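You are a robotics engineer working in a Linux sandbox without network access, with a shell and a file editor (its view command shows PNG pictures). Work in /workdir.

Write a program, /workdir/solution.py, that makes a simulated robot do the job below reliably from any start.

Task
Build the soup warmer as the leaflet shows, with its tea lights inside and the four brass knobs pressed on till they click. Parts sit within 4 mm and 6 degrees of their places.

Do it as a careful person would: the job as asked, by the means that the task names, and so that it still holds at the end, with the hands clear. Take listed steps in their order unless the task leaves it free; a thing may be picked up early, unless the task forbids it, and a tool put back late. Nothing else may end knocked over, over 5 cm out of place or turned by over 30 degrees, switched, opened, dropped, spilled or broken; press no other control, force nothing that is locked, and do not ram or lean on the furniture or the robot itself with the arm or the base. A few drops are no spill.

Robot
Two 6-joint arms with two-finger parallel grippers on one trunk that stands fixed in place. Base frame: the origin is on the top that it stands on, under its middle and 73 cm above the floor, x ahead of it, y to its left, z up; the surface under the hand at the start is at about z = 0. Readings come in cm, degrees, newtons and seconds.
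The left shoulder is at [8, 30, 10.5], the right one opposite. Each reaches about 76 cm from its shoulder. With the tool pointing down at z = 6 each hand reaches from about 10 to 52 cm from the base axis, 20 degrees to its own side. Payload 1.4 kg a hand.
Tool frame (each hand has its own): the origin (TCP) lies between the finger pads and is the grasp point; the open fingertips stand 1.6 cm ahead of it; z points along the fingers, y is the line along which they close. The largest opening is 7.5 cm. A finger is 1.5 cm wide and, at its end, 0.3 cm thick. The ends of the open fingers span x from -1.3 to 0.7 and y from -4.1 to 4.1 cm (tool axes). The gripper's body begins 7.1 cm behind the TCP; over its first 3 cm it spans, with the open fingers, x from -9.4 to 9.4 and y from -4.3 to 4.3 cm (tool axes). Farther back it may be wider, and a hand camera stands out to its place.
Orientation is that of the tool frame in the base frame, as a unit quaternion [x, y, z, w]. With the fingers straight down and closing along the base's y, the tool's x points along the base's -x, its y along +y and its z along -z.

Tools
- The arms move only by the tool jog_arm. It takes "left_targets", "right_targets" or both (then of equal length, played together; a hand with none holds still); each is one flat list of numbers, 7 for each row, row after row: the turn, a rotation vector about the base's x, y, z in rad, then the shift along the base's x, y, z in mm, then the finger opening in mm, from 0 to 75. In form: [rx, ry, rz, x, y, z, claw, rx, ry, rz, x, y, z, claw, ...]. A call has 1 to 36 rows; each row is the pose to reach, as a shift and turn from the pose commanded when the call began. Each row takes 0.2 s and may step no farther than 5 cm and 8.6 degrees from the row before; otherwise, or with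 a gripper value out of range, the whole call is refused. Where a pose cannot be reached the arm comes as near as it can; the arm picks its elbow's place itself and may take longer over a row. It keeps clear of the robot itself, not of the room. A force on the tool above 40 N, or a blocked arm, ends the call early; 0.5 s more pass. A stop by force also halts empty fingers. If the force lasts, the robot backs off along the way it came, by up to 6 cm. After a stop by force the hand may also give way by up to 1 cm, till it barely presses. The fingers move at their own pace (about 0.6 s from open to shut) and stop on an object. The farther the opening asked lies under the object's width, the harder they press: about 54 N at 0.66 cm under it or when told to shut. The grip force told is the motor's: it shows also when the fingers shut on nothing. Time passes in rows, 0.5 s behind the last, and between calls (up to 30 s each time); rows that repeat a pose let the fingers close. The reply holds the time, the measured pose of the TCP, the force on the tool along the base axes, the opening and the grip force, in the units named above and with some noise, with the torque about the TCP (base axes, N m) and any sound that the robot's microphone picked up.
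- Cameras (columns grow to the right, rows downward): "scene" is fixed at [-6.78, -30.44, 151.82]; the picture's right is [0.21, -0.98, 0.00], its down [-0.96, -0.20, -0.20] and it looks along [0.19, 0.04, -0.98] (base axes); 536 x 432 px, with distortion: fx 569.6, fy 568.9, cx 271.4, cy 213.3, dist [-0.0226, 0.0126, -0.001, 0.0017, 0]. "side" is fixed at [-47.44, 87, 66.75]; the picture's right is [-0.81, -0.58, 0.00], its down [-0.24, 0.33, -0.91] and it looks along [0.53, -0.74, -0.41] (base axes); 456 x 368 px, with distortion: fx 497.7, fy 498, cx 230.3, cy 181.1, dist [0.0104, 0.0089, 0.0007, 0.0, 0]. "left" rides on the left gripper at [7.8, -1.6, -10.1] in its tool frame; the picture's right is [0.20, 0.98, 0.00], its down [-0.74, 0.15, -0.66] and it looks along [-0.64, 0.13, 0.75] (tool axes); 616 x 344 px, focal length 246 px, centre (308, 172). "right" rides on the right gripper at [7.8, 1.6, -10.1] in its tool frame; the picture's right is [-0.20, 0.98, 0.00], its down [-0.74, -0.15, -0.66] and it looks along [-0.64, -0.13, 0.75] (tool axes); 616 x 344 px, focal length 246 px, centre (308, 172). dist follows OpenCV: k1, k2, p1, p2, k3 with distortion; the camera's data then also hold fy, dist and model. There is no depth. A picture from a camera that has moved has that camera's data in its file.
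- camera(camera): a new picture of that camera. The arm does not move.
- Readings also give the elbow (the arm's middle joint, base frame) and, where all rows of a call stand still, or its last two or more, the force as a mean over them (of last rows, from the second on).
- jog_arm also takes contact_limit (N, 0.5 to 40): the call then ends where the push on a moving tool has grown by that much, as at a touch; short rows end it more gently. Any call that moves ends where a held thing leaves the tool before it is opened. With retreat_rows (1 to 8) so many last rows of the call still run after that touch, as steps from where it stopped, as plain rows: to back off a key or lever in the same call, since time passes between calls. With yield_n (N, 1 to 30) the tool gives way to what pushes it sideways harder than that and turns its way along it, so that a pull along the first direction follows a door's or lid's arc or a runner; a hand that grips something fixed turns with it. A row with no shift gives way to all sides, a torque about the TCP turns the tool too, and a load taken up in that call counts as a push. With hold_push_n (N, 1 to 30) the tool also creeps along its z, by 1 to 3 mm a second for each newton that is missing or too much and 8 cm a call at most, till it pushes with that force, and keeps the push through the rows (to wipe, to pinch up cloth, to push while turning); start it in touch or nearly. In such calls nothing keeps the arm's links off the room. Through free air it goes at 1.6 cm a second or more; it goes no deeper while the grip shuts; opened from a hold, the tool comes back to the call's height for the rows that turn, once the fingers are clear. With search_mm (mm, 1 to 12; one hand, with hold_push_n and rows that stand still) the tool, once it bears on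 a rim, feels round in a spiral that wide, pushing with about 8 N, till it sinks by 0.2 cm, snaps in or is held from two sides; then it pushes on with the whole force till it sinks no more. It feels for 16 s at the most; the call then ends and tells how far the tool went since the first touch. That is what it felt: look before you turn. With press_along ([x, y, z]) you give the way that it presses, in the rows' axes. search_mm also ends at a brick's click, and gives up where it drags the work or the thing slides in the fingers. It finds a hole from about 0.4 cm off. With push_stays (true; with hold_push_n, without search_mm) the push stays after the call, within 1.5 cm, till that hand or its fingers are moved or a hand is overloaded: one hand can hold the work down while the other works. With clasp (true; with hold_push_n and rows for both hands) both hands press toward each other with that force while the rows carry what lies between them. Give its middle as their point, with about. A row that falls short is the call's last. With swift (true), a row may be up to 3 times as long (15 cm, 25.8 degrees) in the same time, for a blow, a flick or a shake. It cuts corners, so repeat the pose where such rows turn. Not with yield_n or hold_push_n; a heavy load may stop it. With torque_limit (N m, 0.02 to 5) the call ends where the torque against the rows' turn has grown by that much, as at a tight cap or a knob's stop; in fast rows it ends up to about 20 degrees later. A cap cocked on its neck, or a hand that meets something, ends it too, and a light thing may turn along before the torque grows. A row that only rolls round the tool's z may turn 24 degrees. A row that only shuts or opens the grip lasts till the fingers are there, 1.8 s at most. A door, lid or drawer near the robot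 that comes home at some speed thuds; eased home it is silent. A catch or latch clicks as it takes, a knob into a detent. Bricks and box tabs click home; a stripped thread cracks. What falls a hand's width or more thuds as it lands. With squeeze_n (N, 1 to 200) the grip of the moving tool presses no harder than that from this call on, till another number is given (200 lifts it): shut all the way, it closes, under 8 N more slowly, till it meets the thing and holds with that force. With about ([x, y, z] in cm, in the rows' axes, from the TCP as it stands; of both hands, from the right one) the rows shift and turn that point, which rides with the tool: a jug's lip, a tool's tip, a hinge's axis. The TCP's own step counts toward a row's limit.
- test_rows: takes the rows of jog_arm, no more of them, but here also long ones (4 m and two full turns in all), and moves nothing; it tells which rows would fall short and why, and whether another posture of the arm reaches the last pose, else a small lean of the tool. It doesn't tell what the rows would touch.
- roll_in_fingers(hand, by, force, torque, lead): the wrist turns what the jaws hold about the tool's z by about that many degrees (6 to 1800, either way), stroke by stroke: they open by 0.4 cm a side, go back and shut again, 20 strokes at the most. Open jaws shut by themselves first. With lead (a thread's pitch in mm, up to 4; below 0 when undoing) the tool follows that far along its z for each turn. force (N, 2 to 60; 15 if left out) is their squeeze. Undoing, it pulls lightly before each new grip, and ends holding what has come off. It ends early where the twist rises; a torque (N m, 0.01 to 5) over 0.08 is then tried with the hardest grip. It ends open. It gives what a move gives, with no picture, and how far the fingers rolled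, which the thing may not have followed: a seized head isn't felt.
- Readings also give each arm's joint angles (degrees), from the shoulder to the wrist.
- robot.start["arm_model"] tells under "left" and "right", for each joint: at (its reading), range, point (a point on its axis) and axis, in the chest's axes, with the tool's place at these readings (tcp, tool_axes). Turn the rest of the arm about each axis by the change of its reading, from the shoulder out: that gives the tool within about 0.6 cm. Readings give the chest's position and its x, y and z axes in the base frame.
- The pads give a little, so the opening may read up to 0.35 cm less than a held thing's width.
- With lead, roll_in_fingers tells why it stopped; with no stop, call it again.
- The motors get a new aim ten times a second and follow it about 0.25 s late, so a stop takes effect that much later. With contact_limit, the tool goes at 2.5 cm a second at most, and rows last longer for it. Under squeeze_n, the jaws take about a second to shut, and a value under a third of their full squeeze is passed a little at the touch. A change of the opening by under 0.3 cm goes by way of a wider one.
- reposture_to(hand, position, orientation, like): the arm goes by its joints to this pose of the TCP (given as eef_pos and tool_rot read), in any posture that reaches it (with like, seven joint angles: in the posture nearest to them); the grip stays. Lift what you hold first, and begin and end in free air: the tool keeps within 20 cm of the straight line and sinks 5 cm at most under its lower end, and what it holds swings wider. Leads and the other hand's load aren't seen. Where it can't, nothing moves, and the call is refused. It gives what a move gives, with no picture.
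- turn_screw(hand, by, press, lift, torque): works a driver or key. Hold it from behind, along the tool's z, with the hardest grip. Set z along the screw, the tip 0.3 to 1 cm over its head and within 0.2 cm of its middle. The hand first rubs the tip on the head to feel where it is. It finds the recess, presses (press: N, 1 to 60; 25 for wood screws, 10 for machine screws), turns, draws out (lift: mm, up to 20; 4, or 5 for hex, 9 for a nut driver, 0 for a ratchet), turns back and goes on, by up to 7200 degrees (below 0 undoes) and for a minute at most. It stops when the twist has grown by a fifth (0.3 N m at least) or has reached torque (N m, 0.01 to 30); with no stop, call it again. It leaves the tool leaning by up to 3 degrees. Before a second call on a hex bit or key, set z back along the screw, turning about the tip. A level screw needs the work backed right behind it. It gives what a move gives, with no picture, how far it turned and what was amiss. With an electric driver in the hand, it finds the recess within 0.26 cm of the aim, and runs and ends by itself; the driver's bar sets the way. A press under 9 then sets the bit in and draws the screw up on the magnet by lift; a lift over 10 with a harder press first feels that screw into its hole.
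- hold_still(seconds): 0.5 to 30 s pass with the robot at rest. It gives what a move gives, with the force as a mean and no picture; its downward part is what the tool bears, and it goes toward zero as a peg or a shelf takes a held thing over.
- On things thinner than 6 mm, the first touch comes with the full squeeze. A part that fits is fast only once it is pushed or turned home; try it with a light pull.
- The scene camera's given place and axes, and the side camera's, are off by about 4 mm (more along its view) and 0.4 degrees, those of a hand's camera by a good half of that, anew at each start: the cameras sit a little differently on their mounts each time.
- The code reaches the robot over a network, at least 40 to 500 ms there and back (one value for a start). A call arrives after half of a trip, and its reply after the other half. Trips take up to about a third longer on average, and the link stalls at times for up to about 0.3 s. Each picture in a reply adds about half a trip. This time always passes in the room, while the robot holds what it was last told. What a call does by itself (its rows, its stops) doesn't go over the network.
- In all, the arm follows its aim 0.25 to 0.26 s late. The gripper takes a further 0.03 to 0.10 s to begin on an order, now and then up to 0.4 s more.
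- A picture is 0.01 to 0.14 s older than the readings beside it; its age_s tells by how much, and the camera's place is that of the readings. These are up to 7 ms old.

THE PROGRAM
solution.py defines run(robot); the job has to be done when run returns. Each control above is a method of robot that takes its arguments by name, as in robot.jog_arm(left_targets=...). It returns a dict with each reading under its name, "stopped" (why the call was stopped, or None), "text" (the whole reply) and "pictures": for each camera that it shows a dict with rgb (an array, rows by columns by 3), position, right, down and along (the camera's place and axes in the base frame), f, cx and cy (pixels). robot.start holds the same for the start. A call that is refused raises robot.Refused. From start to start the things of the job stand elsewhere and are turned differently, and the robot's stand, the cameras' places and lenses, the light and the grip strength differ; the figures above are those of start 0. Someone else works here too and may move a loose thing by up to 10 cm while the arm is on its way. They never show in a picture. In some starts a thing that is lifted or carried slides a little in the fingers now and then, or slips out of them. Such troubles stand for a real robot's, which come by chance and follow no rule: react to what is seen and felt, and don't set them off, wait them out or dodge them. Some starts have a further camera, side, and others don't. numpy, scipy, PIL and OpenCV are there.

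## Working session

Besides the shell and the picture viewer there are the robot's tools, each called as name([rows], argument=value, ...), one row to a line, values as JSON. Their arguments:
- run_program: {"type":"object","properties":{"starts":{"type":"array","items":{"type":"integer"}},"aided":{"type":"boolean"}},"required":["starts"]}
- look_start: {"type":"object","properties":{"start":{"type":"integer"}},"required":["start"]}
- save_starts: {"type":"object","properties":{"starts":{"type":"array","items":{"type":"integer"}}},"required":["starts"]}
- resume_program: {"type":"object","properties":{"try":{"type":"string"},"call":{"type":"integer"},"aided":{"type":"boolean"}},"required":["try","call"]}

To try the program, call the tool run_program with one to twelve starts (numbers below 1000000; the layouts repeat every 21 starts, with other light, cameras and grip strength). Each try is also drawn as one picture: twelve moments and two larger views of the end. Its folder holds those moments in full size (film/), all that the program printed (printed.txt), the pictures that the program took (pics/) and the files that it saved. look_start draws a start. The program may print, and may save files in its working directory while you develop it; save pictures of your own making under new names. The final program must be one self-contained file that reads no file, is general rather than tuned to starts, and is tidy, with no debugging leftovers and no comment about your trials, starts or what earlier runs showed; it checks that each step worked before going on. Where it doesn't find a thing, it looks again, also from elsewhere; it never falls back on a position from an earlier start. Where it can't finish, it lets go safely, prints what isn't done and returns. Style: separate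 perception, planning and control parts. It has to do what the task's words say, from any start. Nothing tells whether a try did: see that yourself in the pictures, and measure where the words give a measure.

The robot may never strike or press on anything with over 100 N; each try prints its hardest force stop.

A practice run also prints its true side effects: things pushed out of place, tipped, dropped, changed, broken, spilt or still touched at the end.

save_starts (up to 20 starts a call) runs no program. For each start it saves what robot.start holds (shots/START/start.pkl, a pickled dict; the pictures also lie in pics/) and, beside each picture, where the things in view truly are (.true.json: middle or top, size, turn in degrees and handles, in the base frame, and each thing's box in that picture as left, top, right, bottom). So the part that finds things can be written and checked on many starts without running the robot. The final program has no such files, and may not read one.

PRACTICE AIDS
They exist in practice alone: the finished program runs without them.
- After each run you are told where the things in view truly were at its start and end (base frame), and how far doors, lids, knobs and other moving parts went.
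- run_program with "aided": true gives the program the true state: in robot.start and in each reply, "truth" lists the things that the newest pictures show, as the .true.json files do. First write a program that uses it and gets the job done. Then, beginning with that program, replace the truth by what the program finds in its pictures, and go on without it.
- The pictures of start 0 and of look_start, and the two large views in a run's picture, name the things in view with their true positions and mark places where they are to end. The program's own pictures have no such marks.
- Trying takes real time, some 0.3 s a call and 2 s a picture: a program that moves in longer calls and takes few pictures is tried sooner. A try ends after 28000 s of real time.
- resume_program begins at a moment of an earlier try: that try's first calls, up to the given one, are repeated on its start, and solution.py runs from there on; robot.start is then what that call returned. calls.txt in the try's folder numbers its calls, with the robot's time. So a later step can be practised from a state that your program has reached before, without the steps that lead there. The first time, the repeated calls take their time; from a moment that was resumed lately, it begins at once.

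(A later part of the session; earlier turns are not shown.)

```bash
cd /workdir && ls && wc -l src/*.py && cat src/10_geometry.py src/20_shapes.py
```

```text
dev.py
devworld.py
exp
grid.py
mont.py
old
pics
runs
shots
solution.py
src
start0
t_cal.py
t_leaf.py
t_plan.py
t_probe.py
t_prof.py
t_round.py
t_survey.py
tab.py
v
  129 src/10_geometry.py
  129 src/20_shapes.py
  133 src/25_parts.py
  140 src/30_views.py
   71 src/40_survey.py
  195 src/50_kinematics.py
  245 src/60_planning.py
 1042 total
"""Builds the soup warmer: cups, tea lights, tiles, grate and knobs, in the leaflet's order."""

import itertools
import math
from collections import namedtuple
from dataclasses import dataclass

import cv2
import numpy as np
from scipy.sparse.csgraph import dijkstra
from scipy.spatial.transform import Rotation

# =====================================================================================
# GEOMETRY: poses are 4 x 4 matrices, lengths are cm, angles are radians
# =====================================================================================

DEG = math.pi / 180
UP = np.array([0.0, 0.0, 1.0])
HANDS = ("left", "right")
CORNERS = list(itertools.product((-1, 1), repeat=2))


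def turn(vector):
    """Rotation matrix of a rotation vector."""
    return cv2.Rodrigues(np.asarray(vector, float))[0]


def turn_vector(rotation):
    """Rotation vector of a rotation matrix."""
    r = rotation
    axis = np.array([r[2, 1] - r[1, 2], r[0, 2] - r[2, 0], r[1, 0] - r[0, 1]]) / 2
    sine, cosine = math.sqrt(axis @ axis), (r[0, 0] + r[1, 1] + r[2, 2] - 1) / 2
    if cosine < -0.99:
        return Rotation.from_matrix(r).as_rotvec()
    return axis * (math.atan2(sine, cosine) / sine) if sine > 1e-9 else axis


def pose(place=(0, 0, 0), rotation=None, yaw=None):
    out = np.eye(4)
    out[:3, 3] = place
    if rotation is not None:
        out[:3, :3] = rotation
    if yaw is not None:
        out[:3, :3] = turn([0, 0, yaw]) @ out[:3, :3]
    return out


def inverse(frame):
    return pose(-frame[:3, :3].T @ frame[:3, 3], frame[:3, :3].T)


def carry(frame, points):
    """Points given in a frame, expressed in that frame's parent."""
    return np.asarray(points) @ frame[:3, :3].T + frame[:3, 3]


def nudged(frame, step):
    """The frame shifted by step[:3] and turned by step[3:] about its origin, in its parent's axes."""
    return pose(frame[:3, 3] + step[:3], turn(step[3:]) @ frame[:3, :3])


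def shifted(frame, shift):
    return pose(frame[:3, 3] + shift, frame[:3, :3])


def gap(start, end):
    """The step for which nudged(start, step) is end."""
    return np.r_[end[:3, 3] - start[:3, 3], turn_vector(end[:3, :3] @ start[:3, :3].T)]


def norm(vector):
    return float(np.linalg.norm(vector))


def apart(one, other):
    """Distance between two frames as seen from above."""
    return norm(one[:2, 3] - other[:2, 3])


def unit(vectors):
    vectors = np.asarray(vectors, float)
    return vectors / np.maximum(np.linalg.norm(vectors, axis=-1, keepdims=True), 1e-9)


def wrap(angle, period=2 * math.pi):
    return (angle + period / 2) % period - period / 2


def yaw_of(frame):
    return math.atan2(frame[1, 0], frame[0, 0])


def angle_between(a, b):
    return math.acos(max(-1.0, min(1.0, float(np.dot(a, b)))))


def tilt_of(frame):
    """Angle between a frame's z and the vertical."""
    return angle_between(frame[:3, 2], UP)


def pointed(frame, axis):
    """The frame turned about its origin, by the shortest way, until its z lies along axis."""
    pivot = np.cross(frame[:3, 2], axis)
    pivot = unit(pivot) if norm(pivot) > 1e-6 else frame[:3, 0]
    return nudged(frame, np.r_[0, 0, 0, pivot * angle_between(frame[:3, 2], axis)])


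def axis_turns(axis, angles):
    """A stack of rotations about the x (0), y (1) or z (2) axis."""
    a, b = (axis + 1) % 3, (axis + 2) % 3
    out = np.zeros((len(angles), 3, 3))
    out[:, axis, axis] = 1
    out[:, a, a] = out[:, b, b] = np.cos(angles)
    out[:, b, a], out[:, a, b] = np.sin(angles), -np.sin(angles)
    return out


def tool_rotation(heading, pitch):
    """Fingers down, camera looking along heading, fingertips swung that way by pitch."""
    return turn([0, 0, heading]) @ turn([0, -pitch, 0]) @ np.diag([-1.0, 1.0, -1.0])


def circle(count):
    """Unit vectors evenly spread round the z axis."""
    angles = np.arange(count) * 2 * math.pi / count
    return np.c_[np.cos(angles), np.sin(angles), np.zeros(count)]


class Shape:
    """A rigid thing made of boxes (low, high, look) and upright drums (x, y, radius, low, high, look).

    A look names the colour cue by which a solid stands out from what lies behind it.
    Rims (x, y, radius, z, side, look) are circles drawn on a face that points up (side 1) or down.
    """

    def __init__(self, boxes=(), drums=(), rims=(), spacing=0.3):
        boxes = [(np.minimum(a, b), np.maximum(a, b), look) for a, b, look in boxes]
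        self.drums, self.rims, self.spacing = list(drums), list(rims), spacing
        self.lows, self.highs = (np.array([box[i] for box in boxes], float).reshape(-1, 3) for i in (0, 1))
        self.looks = np.array([solid[-1] for solid in boxes + self.drums])
        parts = [edge for box in boxes for edge in self._box_edges(*box)]
        for x, y, radius, low, high, look in self.drums:
            parts += [self._circle(x, y, radius, z, side, look) for z, side in ((low, -1), (high, 1))]
        self.creases = [np.concatenate(column) for column in zip(*parts)]
        self.low, self.high = self.creases[0].min(0), self.creases[0].max(0)
        self.radius = np.linalg.norm(self.creases[0], axis=1).max()

    def _box_edges(self, low, high, look):
        for along, a, b in ((0, 1, 2), (1, 2, 0), (2, 0, 1)):
            count = max(2, round((high[along] - low[along]) / self.spacing))
            for side_a, side_b in CORNERS:
                points, tangents, face_a, face_b = np.zeros((4, count, 3))
                points[:, along], tangents[:, along] = np.linspace(low[along], high[along], 2 * count + 1)[1::2], 1
                points[:, a], face_a[:, a] = (high if side_a > 0 else low)[a], side_a
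                points[:, b], face_b[:, b] = (high if side_b > 0 else low)[b], side_b
                yield points, tangents, face_a, face_b, np.full(count, look, "U8")

    def _circle(self, x, y, radius, z, side, look):
        radial = circle(max(16, round(2 * math.pi * radius / self.spacing)))
        return (radial * radius + (x, y, z), np.cross(UP, radial), radial, np.tile(side * UP, (len(radial), 1)),
                np.full(len(radial), look, "U8"))

    def distance(self, points):
        """Distance of points from the surface, below zero inside."""
        least = np.full(len(points), np.inf)
        outside = [np.maximum(low - points, points - high) for low, high in zip(self.lows, self.highs)]
        for x, y, radius, low, high, _ in self.drums:
            outside.append(np.c_[np.hypot(points[:, 0] - x, points[:, 1] - y) - radius,
                                 np.maximum(low - points[:, 2], points[:, 2] - high)])
        for beyond in outside:
            worst, beyond = beyond.max(1), np.maximum(beyond, 0)
            least = np.minimum(least, np.where(worst < 0, worst, np.sqrt(np.einsum("ij,ij->i", beyond, beyond))))
        return least

    def spans(self, eye, rays):
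        """For each ray and solid, where along the ray it enters and leaves (enters > leaves on a miss)."""
        rays = np.where(np.abs(rays) < 1e-9, 1e-9, rays)
        enters, leaves = -np.inf, np.inf
        for i in range(3):
            a, b = ((ends[:, i] - eye[i]) / rays[:, i:i + 1] for ends in (self.lows, self.highs))
            enters, leaves = np.maximum(enters, np.minimum(a, b)), np.minimum(leaves, np.maximum(a, b))
        enters, leaves, flat = [enters], [leaves], (rays[:, :2] ** 2).sum(1)
        for x, y, radius, low, high, _ in self.drums:
            offset = np.array([x, y]) - eye[:2]
            middle = rays[:, :2] @ offset / flat
            square = middle ** 2 - (offset @ offset - radius ** 2) / flat
            half = np.where(square > 0, np.sqrt(np.abs(square)), -1e9)
            a, b = (low - eye[2]) / rays[:, 2], (high - eye[2]) / rays[:, 2]
            enters.append(np.maximum(middle - half, np.minimum(a, b))[:, None])
            leaves.append(np.minimum(middle + half, np.maximum(a, b))[:, None])
        return np.hstack(enters), np.hstack(leaves)

    def hides(self, eye, points, slack=0.08):
        """Which points cannot be seen from eye because of this shape."""
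        rays = points - eye
        enters, leaves = self.spans(eye, rays)
        limit = 1 - slack / np.linalg.norm(rays, axis=1, keepdims=True)
        return ((enters < leaves) & (leaves > 0) & (enters < limit)).any(1)

    def silhouette(self, eye, pixel_angle):
        points, tangents, face_a, face_b, looks = self.creases
        keep = (((eye - points) * face_a).sum(1) > 0) != (((eye - points) * face_b).sum(1) > 0)
        parts = [(points[keep], tangents[keep], (face_a + face_b)[keep], looks[keep])]
        for x, y, radius, low, high, look in self.drums:
            distance = math.hypot(eye[0] - x, eye[1] - y)
            for side in (-1, 1) if distance > 1.5 * radius else ():
                angle = math.atan2(eye[1] - y, eye[0] - x) + side * math.acos(radius / distance)
                radial = np.array([math.cos(angle), math.sin(angle), 0])
                heights = np.linspace(low, high, max(7, round((high - low) / self.spacing)))[1:-1, None]
                parts.append((radial * radius + (x, y, 0) + heights * UP, np.tile(UP, (len(heights), 1)),
                              np.tile(radial, (len(heights), 1)), np.full(len(heights), look, "U8")))
        points, tangents, outward, looks = (np.concatenate(column) for column in zip(*parts))
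        across = unit(np.cross(tangents, points - eye))
        across *= np.sign((across * outward).sum(1, keepdims=True))
        beside = points + across * 2 * pixel_angle * np.linalg.norm(points - eye, axis=1, keepdims=True)
        enters, leaves = self.spans(eye, beside - eye)
        alike = (looks[:, None] == self.looks[None]) | (enters < 0.98)
        keep = ~((enters < leaves) & (leaves > 0) & alike).any(1) & (looks != "")
        keep[keep] = ~self.hides(eye, points[keep])
        return points[keep], tangents[keep], across[keep], looks[keep]

    def outline(self, eye, pixel_angle):
        """Points on the edges seen from eye, with their tangents, outward directions and looks."""
        parts = [self.silhouette(eye, pixel_angle)]
        for x, y, radius, z, side, look in self.rims:
            if (eye[2] - z) * side > 0.2 * norm(eye - (x, y, z)):
                points, tangents, radial, _, looks = self._circle(x, y, radius, z, side, look)
                parts.append((points, tangents, radial, looks))
        return [np.concatenate(column) for column in zip(*parts)]


class Lathe(Shape):
    """A convex thing turned about its z axis, given as rings (radius, z)."""

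    def __init__(self, rings, look, rims=(), spacing=0.15):
        radii, heights = np.transpose(rings)
        super().__init__(drums=[(0, 0, radii.max(), heights.min(), heights.max(), look)],
                         rims=[(0, 0, *rim) for rim in rims], spacing=spacing)
        self.skin = np.vstack([circle(72) * radius + z * UP for radius, z in rings])

    def silhouette(self, eye, pixel_angle):
        seen = carry(inverse(pointed(pose(eye), unit(-eye))), self.skin)
        flat = seen[:, :2] / seen[:, 2:]
        hull = cv2.convexHull((flat * 1000).astype(np.float32), returnPoints=False)[:, 0]
        hull = np.r_[hull, hull[0]]
        run = np.r_[0, np.cumsum(np.linalg.norm(np.diff(flat[hull], axis=0), axis=1))]
        count = round(run[-1] * norm(eye) / self.spacing) if self.looks[0] else 0
        marks = np.arange(count) * run[-1] / max(count, 1)
        points = np.transpose([np.interp(marks, run, column) for column in self.skin[hull].T])
        tangents = unit(np.diff(self.skin[hull], axis=0))[np.searchsorted(run, marks, "right") - 1]
        return points, tangents, unit(points), np.full(count, self.looks[0], "U8")


def block(half, centre=(0, 0, 0), look=""):
    return np.subtract(centre, half), np.add(centre, half), look
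```

```bash
cd /workdir && cat src/25_parts.py src/30_views.py
```

```text
# =====================================================================================
# THE KIT AND ITS SURROUNDINGS: a part's frame lies at its middle, the base's on the table
# =====================================================================================

PIN_X, PIN_Y = 10.0, 5.5
PLATE_TOP, POST_TOP, PIN_TOP, BOARD_TOP = 1.62, 7.8, 9.6, 0.9


def base_shape(grooved):
    boxes = [((-11.43, -6.93, 0.77 if grooved else 0), (11.43, 6.93, 1.66), "dark")]
    walls = [(-.4, .86, -.4, .86), (-.86, -.4, .35, .86), (-.86, -.4, -.86, -.35), (.35, .86, -.86, -.4),
             (-.86, -.35, -.86, -.4)] if grooved else [(-.86, .86, -.86, .86)]
    for (sx, sy), (x0, x1, y0, y1) in itertools.product(CORNERS, walls):
        boxes.append(((sx * (PIN_X + x0), sy * (PIN_Y + y0), 1.66), (sx * (PIN_X + x1), sy * (PIN_Y + y1), POST_TOP), "dark"))
    return Shape(boxes, [(sx * PIN_X, sy * PIN_Y, 0.39, POST_TOP, 9.51, "brass") for sx, sy in CORNERS])


def grate_shape():
    boxes = [block((1.3, 1.3, 0.3), (sx * PIN_X, sy * PIN_Y, 0), "iron") for sx, sy in CORNERS]
    boxes += [block((8.7, 0.6, 0.3), (0, y, 0), "iron") for y in (-PIN_Y, PIN_Y)]
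    boxes += [block((0.6, 4.2, 0.3), (x, 0, 0), "iron") for x in (-PIN_X, PIN_X)]
    boxes += [block((0.55, 4.9, 0.3), (x, 0, 0), "iron") for x in (-6, -2, 2, 6)]
    return Shape(boxes, rims=[(sx * PIN_X, sy * PIN_Y, 0.5, 0.3, 1, "any") for sx, sy in CORNERS])


BASE, BASE_HULL, GRATE = base_shape(True), base_shape(False), grate_shape()
CUP = Lathe([(2.4, -0.85), (2.4, 0.85)], "", [(2.4, 0.85, 1, "red"), (2.05, 0.85, 1, "dark")])
LIGHT = Lathe([(1.9, -0.75), (1.9, 0.75)], "", [(1.9, 0.75, 1, "white")])
KNOB = Lathe([(1.04, -0.82), (1.08, 0.33), (0.88, 0.82)], "brass",
             [(0.45, -0.82, -1, "dark"), (1.04, -0.82, -1, "any"), (0.88, 0.82, 1, "any")], 0.12)
LONG_TILE, SHORT_TILE = (Shape([block((half, 0.25, 2.8), look="white")], spacing=0.2) for half in (9.5, 5.0))
RACK_PLACES = [(0, 5.4, 9.5), (0, 0, 9.5), (-6.8, -5.8, 5.0), (6.8, -5.8, 5.0)]
RACK = Shape([block((half, 0.25, 2.8), (x, y, 0), "white") for x, y, half in RACK_PLACES], spacing=0.6)
CLIPS = Shape([block((3.0, 0.9, 0.8), (x, y, -2.0)) for x, y, _ in RACK_PLACES], spacing=9)
BOARD = Shape([((-14, -14, 0), (14, 14, BOARD_TOP), "wood")], spacing=0.7)
LEAFLET = Shape([((0, -21, 0), (0.1, 21, 29.7), "white")], spacing=1.0)
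LEAFLET_LEAN = turn([0, 30 * DEG, 0])
TRUNK = Shape(drums=[(0, 0, 4.9, 0, 4.5, ""), (0, 0, 3.9, 4.5, 10, "")], spacing=9)
POLE, POLE_FRAME = Shape(drums=[(0, 0, 2.6, 0, 70, "")], spacing=9), pose((0, 0, 8), turn([0, -15 * DEG, 0]))
ARM_FOOT = Shape([((-3.9, -10.6, 0), (4.1, 10.6, 1.0), "")], [(0, 0, 4.0, 0, 7, "")], spacing=9)


def grips(pinches, depth, pitches):
    """Tool poses in a part's frame that put a point of it between the pads, depth ahead of the TCP."""
    return np.array([pose(pinch, tool_rotation(0, pitch * DEG)) @ pose((-0.2, 0, -depth))
                     for pinch in pinches for pitch in pitches])


@dataclass(eq=False)
class Kind:
    """A sort of part: where it belongs on the base, and how it is held and put there."""

    name: str
    shape: Shape
    seats: list
    grips: np.ndarray
    width: float      # between the pads
    opening: float    # of the fingers as they come down round it
    squeeze: float    # newtons
    entry: float      # height over its seat at which it first meets what receives it
    drop: float = 0   # height over its seat at which it is let go

    @property
    def round(self):
        return isinstance(self.shape, Lathe)

    @property
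    def spins(self):
        """The turns about its upright axis that leave it looking the same."""
        count = 24 if self.round else 2
        return np.array([pose(yaw=2 * math.pi * i / count) for i in range(count)])


PITCHES = range(-25, 46, 5)
CUPS = Kind("cup", CUP, [pose((x, 0, PLATE_TOP + 0.85)) for x in (0, -6, 6)],
            grips([(0, 0, 0.45)], 1.0, PITCHES), 4.8, 6.8, 30, 0.45)
LIGHTS = Kind("tea light", LIGHT, [pose((x, 0, PLATE_TOP + 1.05)) for x in (0, -6, 6)],
              grips([(0, 0, 0.5)], 1.1, PITCHES), 3.8, 5.8, 25, 1.4, 0.9)
LONG_TILES = Kind("long tile", LONG_TILE, [pose((0, y, PLATE_TOP + 2.8)) for y in (-PIN_Y, PIN_Y)],
                  grips([(-3.8, 0, 1.5), (-5.2, 0, 1.5)], 0.5, PITCHES), 0.5, 2.2, 200, POST_TOP - PLATE_TOP)
SHORT_TILES = Kind("short tile", SHORT_TILE, [pose((x, 0, PLATE_TOP + 2.8), yaw=90 * DEG) for x in (-PIN_X, PIN_X)],
                   grips([(0, 0, 1.5), (-1.5, 0, 1.5)], 0.5, PITCHES), 0.5, 2.2, 200, POST_TOP - PLATE_TOP)
GRATES = Kind("grate", GRATE, [pose((0, 0, POST_TOP + 0.3))],
              pose(yaw=90 * DEG) @ grips([(0, 0, 0)], 0.7, PITCHES), 5.1, 6.8, 200, PIN_TOP - POST_TOP)
KNOBS = Kind("knob", KNOB, [pose((sx * PIN_X, sy * PIN_Y, POST_TOP + 1.42)) for sx, sy in CORNERS],
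             grips([(0, 0, 0.25)], 0.95, range(-35, 56, 5)), 2.16, 3.8, 200, 1.2)
TURNING_GRIPS = grips([(0, 0, 0.2), (0, 0, -0.2)], 1.1, range(-180, 180, 5))
BUILD_ORDER = [CUPS, LIGHTS, LONG_TILES, SHORT_TILES, GRATES, KNOBS]


@dataclass(eq=False)
class Thing:
    """A part as last seen; examined once its pose has been fitted from close by."""

    kind: Kind
    frame: np.ndarray
    examined: bool = False


class World:
    """What is known to be on the table. Solids are pairs (shape, frame)."""

    def __init__(self, feet):
        self.base, self.boards, self.loose, self.seated = None, [], [], {}
        self.fixtures = [(TRUNK, pose()), (POLE, POLE_FRAME)] + [(ARM_FOOT, pose(foot)) for foot in feet]

    def seat(self, kind, index):
        """Where a part belongs; a tea light follows its cup."""
        seat = kind.seats[index].copy()
        if kind is LIGHTS:
            seat[:2, 3] = self.seated[CUPS, index][:2, 3]
        return self.base @ seat

    def built(self):
        return [(kind.shape, self.base @ frame) for (kind, _), frame in self.seated.items()]

    def parts(self, without=None):
        return self.built() + [(thing.kind.shape, thing.frame) for thing in self.loose if thing is not without]

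    def hiders(self, without=None):
        return self.fixtures + self.parts(without) + ([] if self.base is None else [(BASE_HULL, self.base)])

    def solids(self, without=None):
        return self.hiders(without) + [(BOARD, frame) for frame in self.boards]

    def ground(self, points):
        """Height of the table or board under points."""
        heights = np.zeros(np.shape(points)[:-1])
        for frame in self.boards:
            heights[np.abs(carry(inverse(frame), points)[..., :2]).max(-1) < 14] = BOARD_TOP
        return heights


# =====================================================================================
# PERCEPTION: pictures, and shapes fitted to the edges in them
# =====================================================================================

CUES = {
    "dark": lambda r, g, b: -np.log(np.maximum(np.maximum(r, g), b) + 15) / 2,
    "bright": lambda r, g, b: np.log(np.minimum(np.minimum(r, g), b) + 15),
    "grey": lambda r, g, b: 4 * (b - r) / (r + g + b + 30),
    "wood": lambda r, g, b: 2 * (r - b) / (r + g + b + 30),
    "brass": lambda r, g, b: 3 * (g - b) / (r + g + b + 30),
    "red": lambda r, g, b: 2 * (r - g) / (r + g + b + 30),
}
LOOKS = {"white": ("bright", "grey"), "iron": ("grey", "bright", "dark"), "any": ("dark", "bright")}

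Fit = namedtuple("Fit", "frame support count doubt information")


def sample(image, pixels):
    pixels = pixels.astype(np.float32)
    return cv2.remap(image, pixels[..., 0], pixels[..., 1], cv2.INTER_CUBIC, borderMode=cv2.BORDER_REPLICATE)


def camera_pose(picture):
    axes = np.transpose([picture["right"], picture["down"], picture["along"]])
    return pose(picture["position"], Rotation.from_matrix(axes).as_matrix())


class View:
    """A picture, the pose it was taken from, and a mask of the pixels that the robot covers."""

    def __init__(self, picture):
        self.colours = cv2.GaussianBlur(picture["rgb"].astype(np.float32), (0, 0), 0.6)
        self.frame = camera_pose(picture)
        self.focal = np.array([picture["f"], picture.get("fy", picture["f"])])
        self.centre = np.array([picture["cx"], picture["cy"]])
        self.distortion = picture.get("dist")
        self.covered = np.zeros(self.colours.shape[:2], np.uint8)
        self.cues = {}

    @property
    def eye(self):
        return self.frame[:3, 3]

    def cue(self, name):
        if name not in self.cues:
            self.cues[name] = CUES[name](*cv2.split(self.colours))
        return self.cues[name]

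    def project(self, points):
        """Pixels of points; those behind the camera land far outside the picture."""
        local = (points - self.eye) @ self.frame[:3, :3]
        flat = np.where(local[..., 2:] > 1, local[..., :2] / np.maximum(local[..., 2:], 1), 9.0)
        if self.distortion is not None:
            k1, k2, p1, p2, k3 = self.distortion
            x, y = flat[..., 0], flat[..., 1]
            r = np.minimum(x * x + y * y, 1.0)
            flat = flat * (1 + r * (k1 + r * (k2 + r * k3)))[..., None] + np.stack(
                [2 * p1 * x * y + p2 * (r + 2 * x * x), p1 * (r + 2 * y * y) + 2 * p2 * x * y], -1)
        return flat * self.focal + self.centre

    def cover(self, points, border):
        """Mask the convex hull of some points."""
        hull = cv2.convexHull(np.round(self.project(points)).astype(np.int32))
        cv2.fillConvexPoly(self.covered, hull, 1)
        cv2.polylines(self.covered, [hull], True, 1, 2 * border)

    def cover_balls(self, centres, radii):
        depths = (centres - self.eye) @ self.frame[:3, 2]
        for pixel, radius, depth in zip(np.round(self.project(centres)).astype(int).tolist(), radii, depths):
            if depth > 1.5 * radius:
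                cv2.circle(self.covered, pixel, round(radius * self.focal[0] / depth), 1, -1)

    def sees(self, points, hiders=()):
        """Which points are in the picture, and behind neither the robot nor a hider (shape, frame)."""
        pixels = np.round(self.project(points)).astype(int)
        seen = ((pixels > 3) & (pixels < np.array(self.covered.shape[::-1]) - 4)).all(1)
        seen[seen] = self.covered[pixels[seen, 1], pixels[seen, 0]] == 0
        for shape, frame in hiders:
            rays, middle = unit(points - self.eye), frame[:3, 3] - self.eye
            near = seen & (middle @ middle - (rays @ middle) ** 2 < shape.radius ** 2)
            if near.any():
                seen[near] = ~shape.hides(carry(inverse(frame), self.eye), carry(inverse(frame), points[near]))
        return seen

    def edges(self, shape, frame, reach, hiders):
        """Seeks the shape's edges within reach pixels of where the frame puts them.

        Gives for each edge point its pixels of travel per step of the frame, how far off
        the edge was found, and whether it was found at all.
        """
        points, tangents, outward, looks = shape.outline(carry(inverse(frame), self.eye), 1 / self.focal[0])
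        points = carry(frame, points)
        keep = self.sees(points, hiders)
        if not keep.any():
            return np.zeros((0, 6)), np.zeros(0), np.zeros(0, bool)
        points, looks, pixels = points[keep], looks[keep], self.project(points[keep])
        travel = (self.project(points[:, None] + np.eye(3) * 1e-3) - pixels[:, None]) * 1e3
        along, out = (np.einsum("ni,nij->nj", way[keep] @ frame[:3, :3].T, travel) for way in (tangents, outward))
        normals = unit(along[:, ::-1] * (-1, 1))
        normals *= np.sign((normals * out).sum(1, keepdims=True))
        steps = np.arange(-reach - 2, reach + 2.1, 0.5)
        lines = pixels[:, None] + steps[:, None] * normals[:, None]
        colours = sample(self.colours, lines)
        sharpness = np.linalg.norm(colours[:, 5:-3] - colours[:, 3:-5], axis=2)
        contrast = np.zeros_like(sharpness)
        for look in set(looks):
            chosen = looks == look
            values = [sample(self.cue(name), lines[chosen]) for name in LOOKS.get(look, [look])]
            contrast[chosen] = np.max([value[:, 1:-7] - value[:, 7:-1] for value in values], axis=0)
        before, here, after = sharpness[:, :-2], sharpness[:, 1:-1], sharpness[:, 2:]
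        merit = np.clip(contrast[:, 1:-1] / 0.25, 0, 1) * np.sqrt(here) * (here >= before) * (here >= after)
        merit *= 1 - 0.4 * (steps[5:-5] / reach) ** 2
        best = np.arange(len(merit)), merit.argmax(1)
        bend = before[best] - 2 * here[best] + after[best] - 1e-6
        offsets = steps[5:-5][best[1]] + 0.5 * np.clip((before[best] - after[best]) / (2 * bend), -0.5, 0.5)
        pull = np.einsum("nij,nj->ni", travel, normals)
        found = (contrast[:, 1:-1][best] > 0.1) & (merit[best] > 1)
        return np.c_[pull, np.cross(points - frame[:3, 3], pull)], offsets, found


def fit(shape, guess, views, spread, reach, hiders=()):
    """The shape's pose that best suits the views.

    Spread says how far off the guess may be along and about its own axes (cm and degrees).
    """
    prior = np.kron(np.eye(2), guess[:3, :3].T) / (np.array(spread) * (1, 1, 1, DEG, DEG, DEG))[:, None]
    frame = guess
    for reach in [r for r in (30, 20, 12, 8, 5, 3, 2, 2) if r <= reach]:
        slopes, offsets, found = map(np.concatenate, zip(*(view.edges(shape, frame, reach, hiders) for view in views)))
        drift, step = prior @ gap(guess, frame), np.zeros(6)
        for scale in np.geomspace(reach, max(0.4, reach / 5), 6):
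            weighted = slopes.T * found / (1 + ((offsets - slopes @ step) / scale) ** 2)
            information = weighted @ slopes
            step = np.linalg.solve(information + prior.T @ prior, weighted @ offsets - prior.T @ drift)
        frame = nudged(frame, step)
    support = np.sum(found / (1 + ((offsets - slopes @ step) / 0.7) ** 4)) / max(len(found), 1)
    doubt = math.sqrt(np.trace(np.linalg.inv(information + prior.T @ prior)[:3, :3]))
    return Fit(frame, support, len(found), doubt, information)
```

```bash
cd /workdir && cat src/40_survey.py src/50_kinematics.py
```

```text
# =====================================================================================
# PERCEPTION: finding things on a map of the table that is laid out from the pictures
# =====================================================================================

CELL = 0.3
MAP = np.stack(np.meshgrid(np.arange(-6, 66, CELL), np.arange(-80, 80, CELL), [0.0], indexing="ij"), -1)[:, :, 0]

# For each round kind: its cues, the radius of its core, the band round it, and the least contrast that counts.
SPOT_SIGNS = {CUPS: (("red",), 2.0, (3.0, 3.6), 0.2), LIGHTS: (("bright", "grey"), 1.4, (2.3, 2.9), 0.12),
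              KNOBS: (("brass",), 0.7, (1.6, 2.1), 0.14)}


def lay_flat(view, cues, heights, hiders=()):
    """A map of the cues as if all things lay at these heights, and where on it the view can tell."""
    points = MAP + UP * np.asarray(heights)[..., None]
    steep = np.linalg.norm((points - view.eye)[..., :2], axis=-1) < 1.3 * (view.eye[2] - points[..., 2])
    seen = np.zeros(MAP.shape[:2], np.float32)
    seen[steep] = view.sees(points[steep], hiders)
    return sample(sum(view.cue(name) for name in cues), view.project(points)), seen


def mean_under(values, seen, stencil, share):
    """The mean of the seen values under a stencil at each cell; not-a-number where too few are seen."""
    stencil = stencil.astype(np.float32) / stencil.sum()
    total, weight = (cv2.filter2D(layer, -1, stencil, borderType=cv2.BORDER_CONSTANT) for layer in (values * seen, seen))
    return total / np.where(weight > share, weight, np.nan)


def stencil_points(radius):
    steps = np.arange(-math.ceil(radius / CELL), math.ceil(radius / CELL) + 1) * CELL
    return np.stack(np.meshgrid(steps, steps, [0.0], indexing="ij"), -1)[:, :, 0]


def peaks(scores, least, spacing):
    """The cells at which the scores peak, the highest first."""
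    scores, found = np.nan_to_num(scores, nan=-9), []
    while len(found) < 8 and scores.max() > least:
        found.append(np.unravel_index(scores.argmax(), scores.shape))
        scores[np.linalg.norm(MAP - MAP[found[-1]], axis=-1) < spacing] = -9
    return found


def seek(views, shape, height, cues, yaws, band, hiders=(), spacing=15):
    """Places where the shape's cross-section stands out from a band round it: (contrast, frame), best first."""
    layers = [lay_flat(view, cues, height, hiders) for view in views]
    seen = sum(layer[1] for layer in layers)
    values, seen = sum(layer[0] * layer[1] for layer in layers) / np.maximum(seen, 1), np.minimum(seen, 1)
    points = stencil_points(shape.radius + band[1])
    level = np.clip(0, shape.low[2] + 0.1, shape.high[2] - 0.1)
    scores = []
    for yaw in yaws:
        distances = shape.distance(carry(pose(UP * level, yaw=-yaw), points.reshape(-1, 3))).reshape(points.shape[:2])
        inside, round_it = distances < CELL / 2, (distances > band[0]) & (distances < band[1])
        scores.append(np.nan_to_num(mean_under(values, seen, inside, 0.6) - mean_under(values, seen, round_it, 0.5), nan=-9))
    best, turns = np.max(scores, 0), np.argmax(scores, 0)
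    return [(best[cell], pose(MAP[cell] + UP * (height - level), yaw=yaws[turns[cell]])) for cell in peaks(best, 0.05, spacing)]


def spot_scores(view, kind, world):
    """How much each cell looks like the middle of a round part; not-a-number where the view cannot tell."""
    cues, core, (inner, outer), _ = SPOT_SIGNS[kind]
    hiders = [solid for solid in world.hiders() if not isinstance(solid[0], Lathe)]
    values, seen = lay_flat(view, cues, world.ground(MAP) + (1.0 if kind is KNOBS else 1.55), hiders)
    points = stencil_points(outer)
    radii, sectors = np.linalg.norm(points, axis=-1), np.arctan2(points[..., 1], points[..., 0]) // (45 * DEG) % 8
    middle = np.min([mean_under(values, seen, (radii < core) & (sectors // 2 == i), 0.4) for i in range(4)], 0)
    band = [mean_under(values, seen, (radii > inner) & (radii < outer) & (sectors == i), 0.4) for i in range(8)]
    contrasts = np.sort(middle - np.array(band), axis=0)
    return np.where(np.isnan(contrasts[4]), np.nan, contrasts[1])


# =====================================================================================
# THE ROBOT'S BUILD: kinematics, the hand's shape and the correction of the readings
# =====================================================================================

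MOUNTS = {"left": pose([7.81, -1.62, -9.98], turn(np.radians([-34.39, -27.98, 74.65]))),
          "right": pose([7.81, 1.62, -10.14], turn(np.radians([-29.5, -36.28, 96.78])))}
FINGER_TIP = np.array([(0.95, 0, 1.3), (0.5, 0, 1.6), (-0.4, 0, 1.45), (-1.7, 0, -0.45), (-3.0, 0, -2.2), (1.2, 0, -1.9),
                       (0.95, 0.25, 1.3), (0.5, 0.25, 1.6), (-0.4, 0.25, 1.45), (-3.0, 0.75, -2.2), (1.2, 0.7, -1.9)])
FINGER_ROOT = np.array([(-3.0, 0, -2.2), (1.2, 0, -1.9), (-3.0, 0.75, -2.2), (1.2, 0.7, -1.9), (1.0, 2.45, -5.3),
                        (-4.5, 2.4, -5.3), (1.0, 2.45, -7.0), (1.0, 0, -7.0), (-9.0, 0, -6.6), (-9.0, 2.4, -6.6)])


def hand_view(picture, hand, opening):
    """A view from a hand's camera with the fingers and the gripper's body masked."""
    view = View(picture)
    told, view.frame = view.frame, MOUNTS[hand]
    for side, part in itertools.product((-1, 1), (FINGER_TIP, FINGER_ROOT)):
        view.cover((part + (0, opening / 2, 0)) * (1, side, 1), 5)
    view.cover(np.array([(x, y * 6.0, z) for x in (1.2, -9) for y in (-1, 1) for z in (-6.3, -7.5)]), 5)
    view.frame = told
    return view


def hand_balls(hand, opening):
    """Balls (x, y, z, radius) in the tool's frame that fill the fingers, the gripper and its camera."""
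    balls = []
    for z, back, thickness in ((1.4, -0.5, 0.3), (0.8, -0.9, 0.35), (0.1, -1.4, 0.45), (-0.8, -2.0, 0.6),
                               (-1.8, -2.8, 0.8), (-3.0, -3.6, 1.4), (-4.3, -4.6, 2.1), (-5.8, -7.6, 2.6)):
        radius = thickness / 2
        for x in np.linspace(back + radius, 1.0 - radius, max(3, round((1.0 - back) / max(0.7, 1.5 * radius)))):
            balls += [(x, side * (opening / 2 + radius), z, radius) for side in (-1, 1)]
    balls += [(x, y, -8.0, 1.6) for x in (-7.8, -5.2, -2.6, 0) for y in (-3.2, -1.1, 1.1, 3.2)]
    balls += [(-4.4, 0, z, 3.6) for z in (-11.5, -14, -16.6)]
    side = np.sign(MOUNTS[hand][1, 3])
    return np.array(balls + [(x, side * x / 5, -11, 1.3) for x in (1.5, 3.5, 5.5)] + [(8.6, side * 1.7, -10.9, 2.1)])


def held_balls(shape, held):
    """Balls that fill a part held at that pose in the tool's frame."""
    radius = min(shape.high - shape.low) / 2
    spans = [np.linspace(low + radius, high - radius, 1 + math.ceil((high - low - 2 * radius - 0.01) / 1.5))
             for low, high in zip(shape.low, shape.high)]
    points = np.array(list(itertools.product(*spans)))
    points = points[shape.distance(points) < 0]
    return np.c_[carry(held, points), np.full(len(points), radius)]


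def link_balls(places):
    """Centres and radii of balls along the upper arm (the first six), the forearm and the wrist."""
    shoulder, elbow, wrist, hub = places.transpose(1, 0, 2)
    centres = [shoulder + (elbow - shoulder) * share for share in np.linspace(0, 1, 6)]
    centres += [elbow + (wrist - elbow) * share for share in np.linspace(0.2, 1, 5)] + [(wrist + hub) / 2]
    return np.stack(centres, 1), np.array([5.0, 4.4, 3.8, 3.8, 4.0, 4.8, 4.0, 3.5, 3.5, 3.5, 4.0, 3.8])


def body_balls(limb, joints, balls):
    """Centres and radii of all the balls of an arm, the hand's first."""
    tools, places = limb.forward(joints)
    links, radii = link_balls(places)
    hand = balls[:, :3] @ tools[:, :3, :3].transpose(0, 2, 1) + tools[:, None, :3, 3]
    return np.concatenate([hand, links], 1), np.r_[balls[:, 3], radii]


class Chain:
    """One arm as its motors tell it: a swivel, three parallel joints, a side swing and a roll."""

    JOINTS = [0, 1, 3, 4, 5, 6]
    SQUARE = np.radians([0, 0, 90, 90, 90, 0])

    def __init__(self, model, chest):
        self.limits = np.radians(model["range"])[self.JOINTS]
        points, axes = np.array(model["point"])[self.JOINTS] + chest, unit(np.array(model["axis"])[self.JOINTS])
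        tool = pose(np.array(model["tcp"]) + chest, Rotation.from_matrix(np.array(model["tool_axes"]).T).as_matrix())
        for i, change in enumerate(self.SQUARE - np.radians(model["at"])[self.JOINTS]):
            move = pose(points[i], turn(axes[i] * change)) @ pose(-points[i])
            points[i + 1:], axes[i + 1:], tool = carry(move, points[i + 1:]), axes[i + 1:] @ move[:3, :3].T, move @ tool
        self.signs = np.sign([axes[0, 2], axes[1, 1], axes[2, 1], axes[3, 1], axes[4, 0], axes[5, 2]])
        self.foot = np.array([points[0, 0], points[0, 1], 0.0])
        hub = np.array([points[5, 0], points[5, 1], points[4, 2]])
        self.links = np.diff([self.foot, points[1], points[2], points[3], hub], axis=0) * (1, 0, 1)
        self.down = tool_rotation(0, 0)
        self.hub = self.down.T @ (hub - tool[:3, 3])

    def _frames(self, joints):
        angles = (np.atleast_2d(joints) - self.SQUARE) * self.signs
        swivel, pitches = axis_turns(2, angles[:, 0]), np.cumsum(angles[:, 1:4], axis=1)
        frames = [swivel] + [swivel @ axis_turns(1, pitches[:, i]) for i in range(3)]
        places = self.foot + np.cumsum([frame @ link for frame, link in zip(frames, self.links)], axis=0)
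        tools = np.tile(np.eye(4), (len(angles), 1, 1))
        tools[:, :3, :3] = frames[3] @ axis_turns(0, angles[:, 4]) @ axis_turns(2, angles[:, 5]) @ self.down
        tools[:, :3, 3] = places[3] - tools[:, :3, :3] @ self.hub
        return tools, places, frames[3]

    def forward(self, joints):
        """Tool poses, and the places of shoulder, elbow, wrist and hub, for rows of joint angles."""
        tools, places, _ = self._frames(joints)
        return tools, places.transpose(1, 0, 2)

    def loads(self, joints):
        """Gravity's torque (N m) on each joint."""
        tools, places, wrist = self._frames(joints)
        centres = [(places[0] + places[1]) / 2, (places[1] + places[2]) / 2, places[3], tools[:, :3] @ (-4, 0, -11, 1)]
        torques = np.zeros((len(tools), 6))
        for i, axis in enumerate((1, 1, 1, 0)):
            moment = sum(weight * (centre - places[i]) for weight, centre in zip((14, 10, 4.5, 10)[i:], centres[i:]))
            torques[:, i + 1] = (np.cross(UP, moment) * wrist[:, :, axis]).sum(1) / 100
        return torques * self.signs

    def solve(self, tools):
        """Joint angles for a stack of tool poses (not-a-number where the arm is too short)."""
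        tools = np.reshape(tools, (-1, 4, 4))
        hub = tools[:, :3, 3] + tools[:, :3, :3] @ self.hub - self.foot
        swivel = np.arctan2(hub[:, 1], hub[:, 0])
        rest = axis_turns(2, -swivel) @ tools[:, :3, :3] @ self.down.T
        swing, total = -np.arcsin(np.clip(rest[:, 1, 2], -1, 1)), np.arctan2(rest[:, 0, 2], rest[:, 2, 2])
        roll = np.arctan2(rest[:, 1, 0], rest[:, 1, 1])
        riser, upper, fore, drop = self.links[:, 2] + 1j * self.links[:, 0]
        wrist = hub[:, 2] + 1j * np.hypot(hub[:, 0], hub[:, 1]) - riser - drop * np.exp(1j * total)
        cosine = (abs(wrist) ** 2 - abs(upper) ** 2 - abs(fore) ** 2) / (2 * abs(upper) * abs(fore))
        elbow = np.arccos(np.where(abs(cosine) < 1, cosine, np.nan)) - np.angle(fore / upper)
        shoulder = np.angle(wrist) - np.angle(upper + fore * np.exp(1j * elbow))
        return np.c_[swivel, shoulder, elbow, total - shoulder - elbow, swing, roll] * self.signs + self.SQUARE

    def margin(self, joints):
        """How far each posture is from the nearest joint limit."""
        joints = np.atleast_2d(joints)
        return np.nan_to_num(np.minimum(joints - self.limits[:, 0], self.limits[:, 1] - joints).min(1), nan=-9.0)


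class Limb:
    """One arm as it truly is: the chain with corrections learnt from its camera's sightings of the base.

    The corrections are the joints' offsets, their give under load, the camera's seat and the foot's place.
    """

    PRIOR = np.r_[np.radians([0] * 6 + [0, 0.07, 0.05, 0.5, 0.6, 0]), np.zeros(10), -0.6 * DEG]
    SPREAD = np.r_[np.radians([1, 1, 1.5, 2.5, 1.5, 2, 0.01, 0.05, 0.05, 0.2, 0.2, 0.01]),
                   [0.2] * 3, [0.3 * DEG] * 3, [1.5, 1.0, 0.4], [0.4 * DEG] * 2]
    JITTER = np.diag(np.r_[[0.04] * 3, [0.1 * DEG] * 3] ** 2)

    def __init__(self, hand, chain):
        self.hand, self.chain, self.sightings = hand, chain, []
        self.adopt(np.zeros(len(self.PRIOR)))

    def adopt(self, values):
        self.values, self.offsets, self.give = values, values[:6], values[6:12]
        self.mount = nudged(MOUNTS[self.hand], values[12:18])
        self.stand = pose(self.chain.foot + values[18:21], turn(np.r_[values[21:], 0])) @ pose(-self.chain.foot)

    def forward(self, joints):
        tools, places = self.chain.forward(joints + self.offsets + self.give * self.chain.loads(joints))
        return self.stand @ tools, carry(self.stand, places)

    def tool(self, joints):
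        return self.forward(joints)[0][0]

    def solve(self, tools):
        joints = self.chain.solve(inverse(self.stand) @ tools) - self.offsets
        return joints - self.give * self.chain.loads(joints)

    def note(self, joints, camera, found):
        """Keeps a fit of the base that was made with the camera taken to be at that pose."""
        scatter = np.linalg.inv(found.information + np.eye(6) * 1e-3) * 4 + self.JITTER
        self.sightings.append((joints, inverse(camera) @ found.frame, np.linalg.cholesky(np.linalg.inv(scatter)).T))

    def misfits(self, base):
        if not self.sightings:
            return np.zeros(0)
        joints, seen, weights = map(np.array, zip(*self.sightings))
        frames = self.forward(joints)[0] @ self.mount @ seen
        return np.ravel([weight @ gap(base, frame) for weight, frame in zip(weights, frames)])


def calibrate(limbs, base):
    """Fits the arms' corrections and the base's place on the table to all sightings; gives that place."""
    spread = np.r_[np.tile(Limb.SPREAD, len(limbs)), 0.4, 0.4, 2 * DEG]
    values = prior = np.r_[np.tile(Limb.PRIOR, len(limbs)), base[:2, 3], yaw_of(base)]

    def misfits(trial):
        for limb, share in zip(limbs, np.split(trial[:-3], len(limbs))):
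            limb.adopt(share)
        return np.concatenate([limb.misfits(pose((*trial[-3:-1], 0), yaw=trial[-1])) for limb in limbs])

    for _ in range(3):
        errors = misfits(values)
        slopes = np.transpose([misfits(values + step * 0.01) - errors for step in np.diag(spread)]) / 0.01
        step, drift = np.zeros(len(values)), (values - prior) / spread
        for scale in (100, 10, 4, 3):
            weighted = slopes.T / (1 + ((errors + slopes @ step) / scale) ** 2)
            step = -np.linalg.solve(weighted @ slopes + np.eye(len(values)), weighted @ errors + drift)
        values = values + step * spread
    misfits(values)
    return pose((*values[-3:-1], 0), yaw=values[-1])
```

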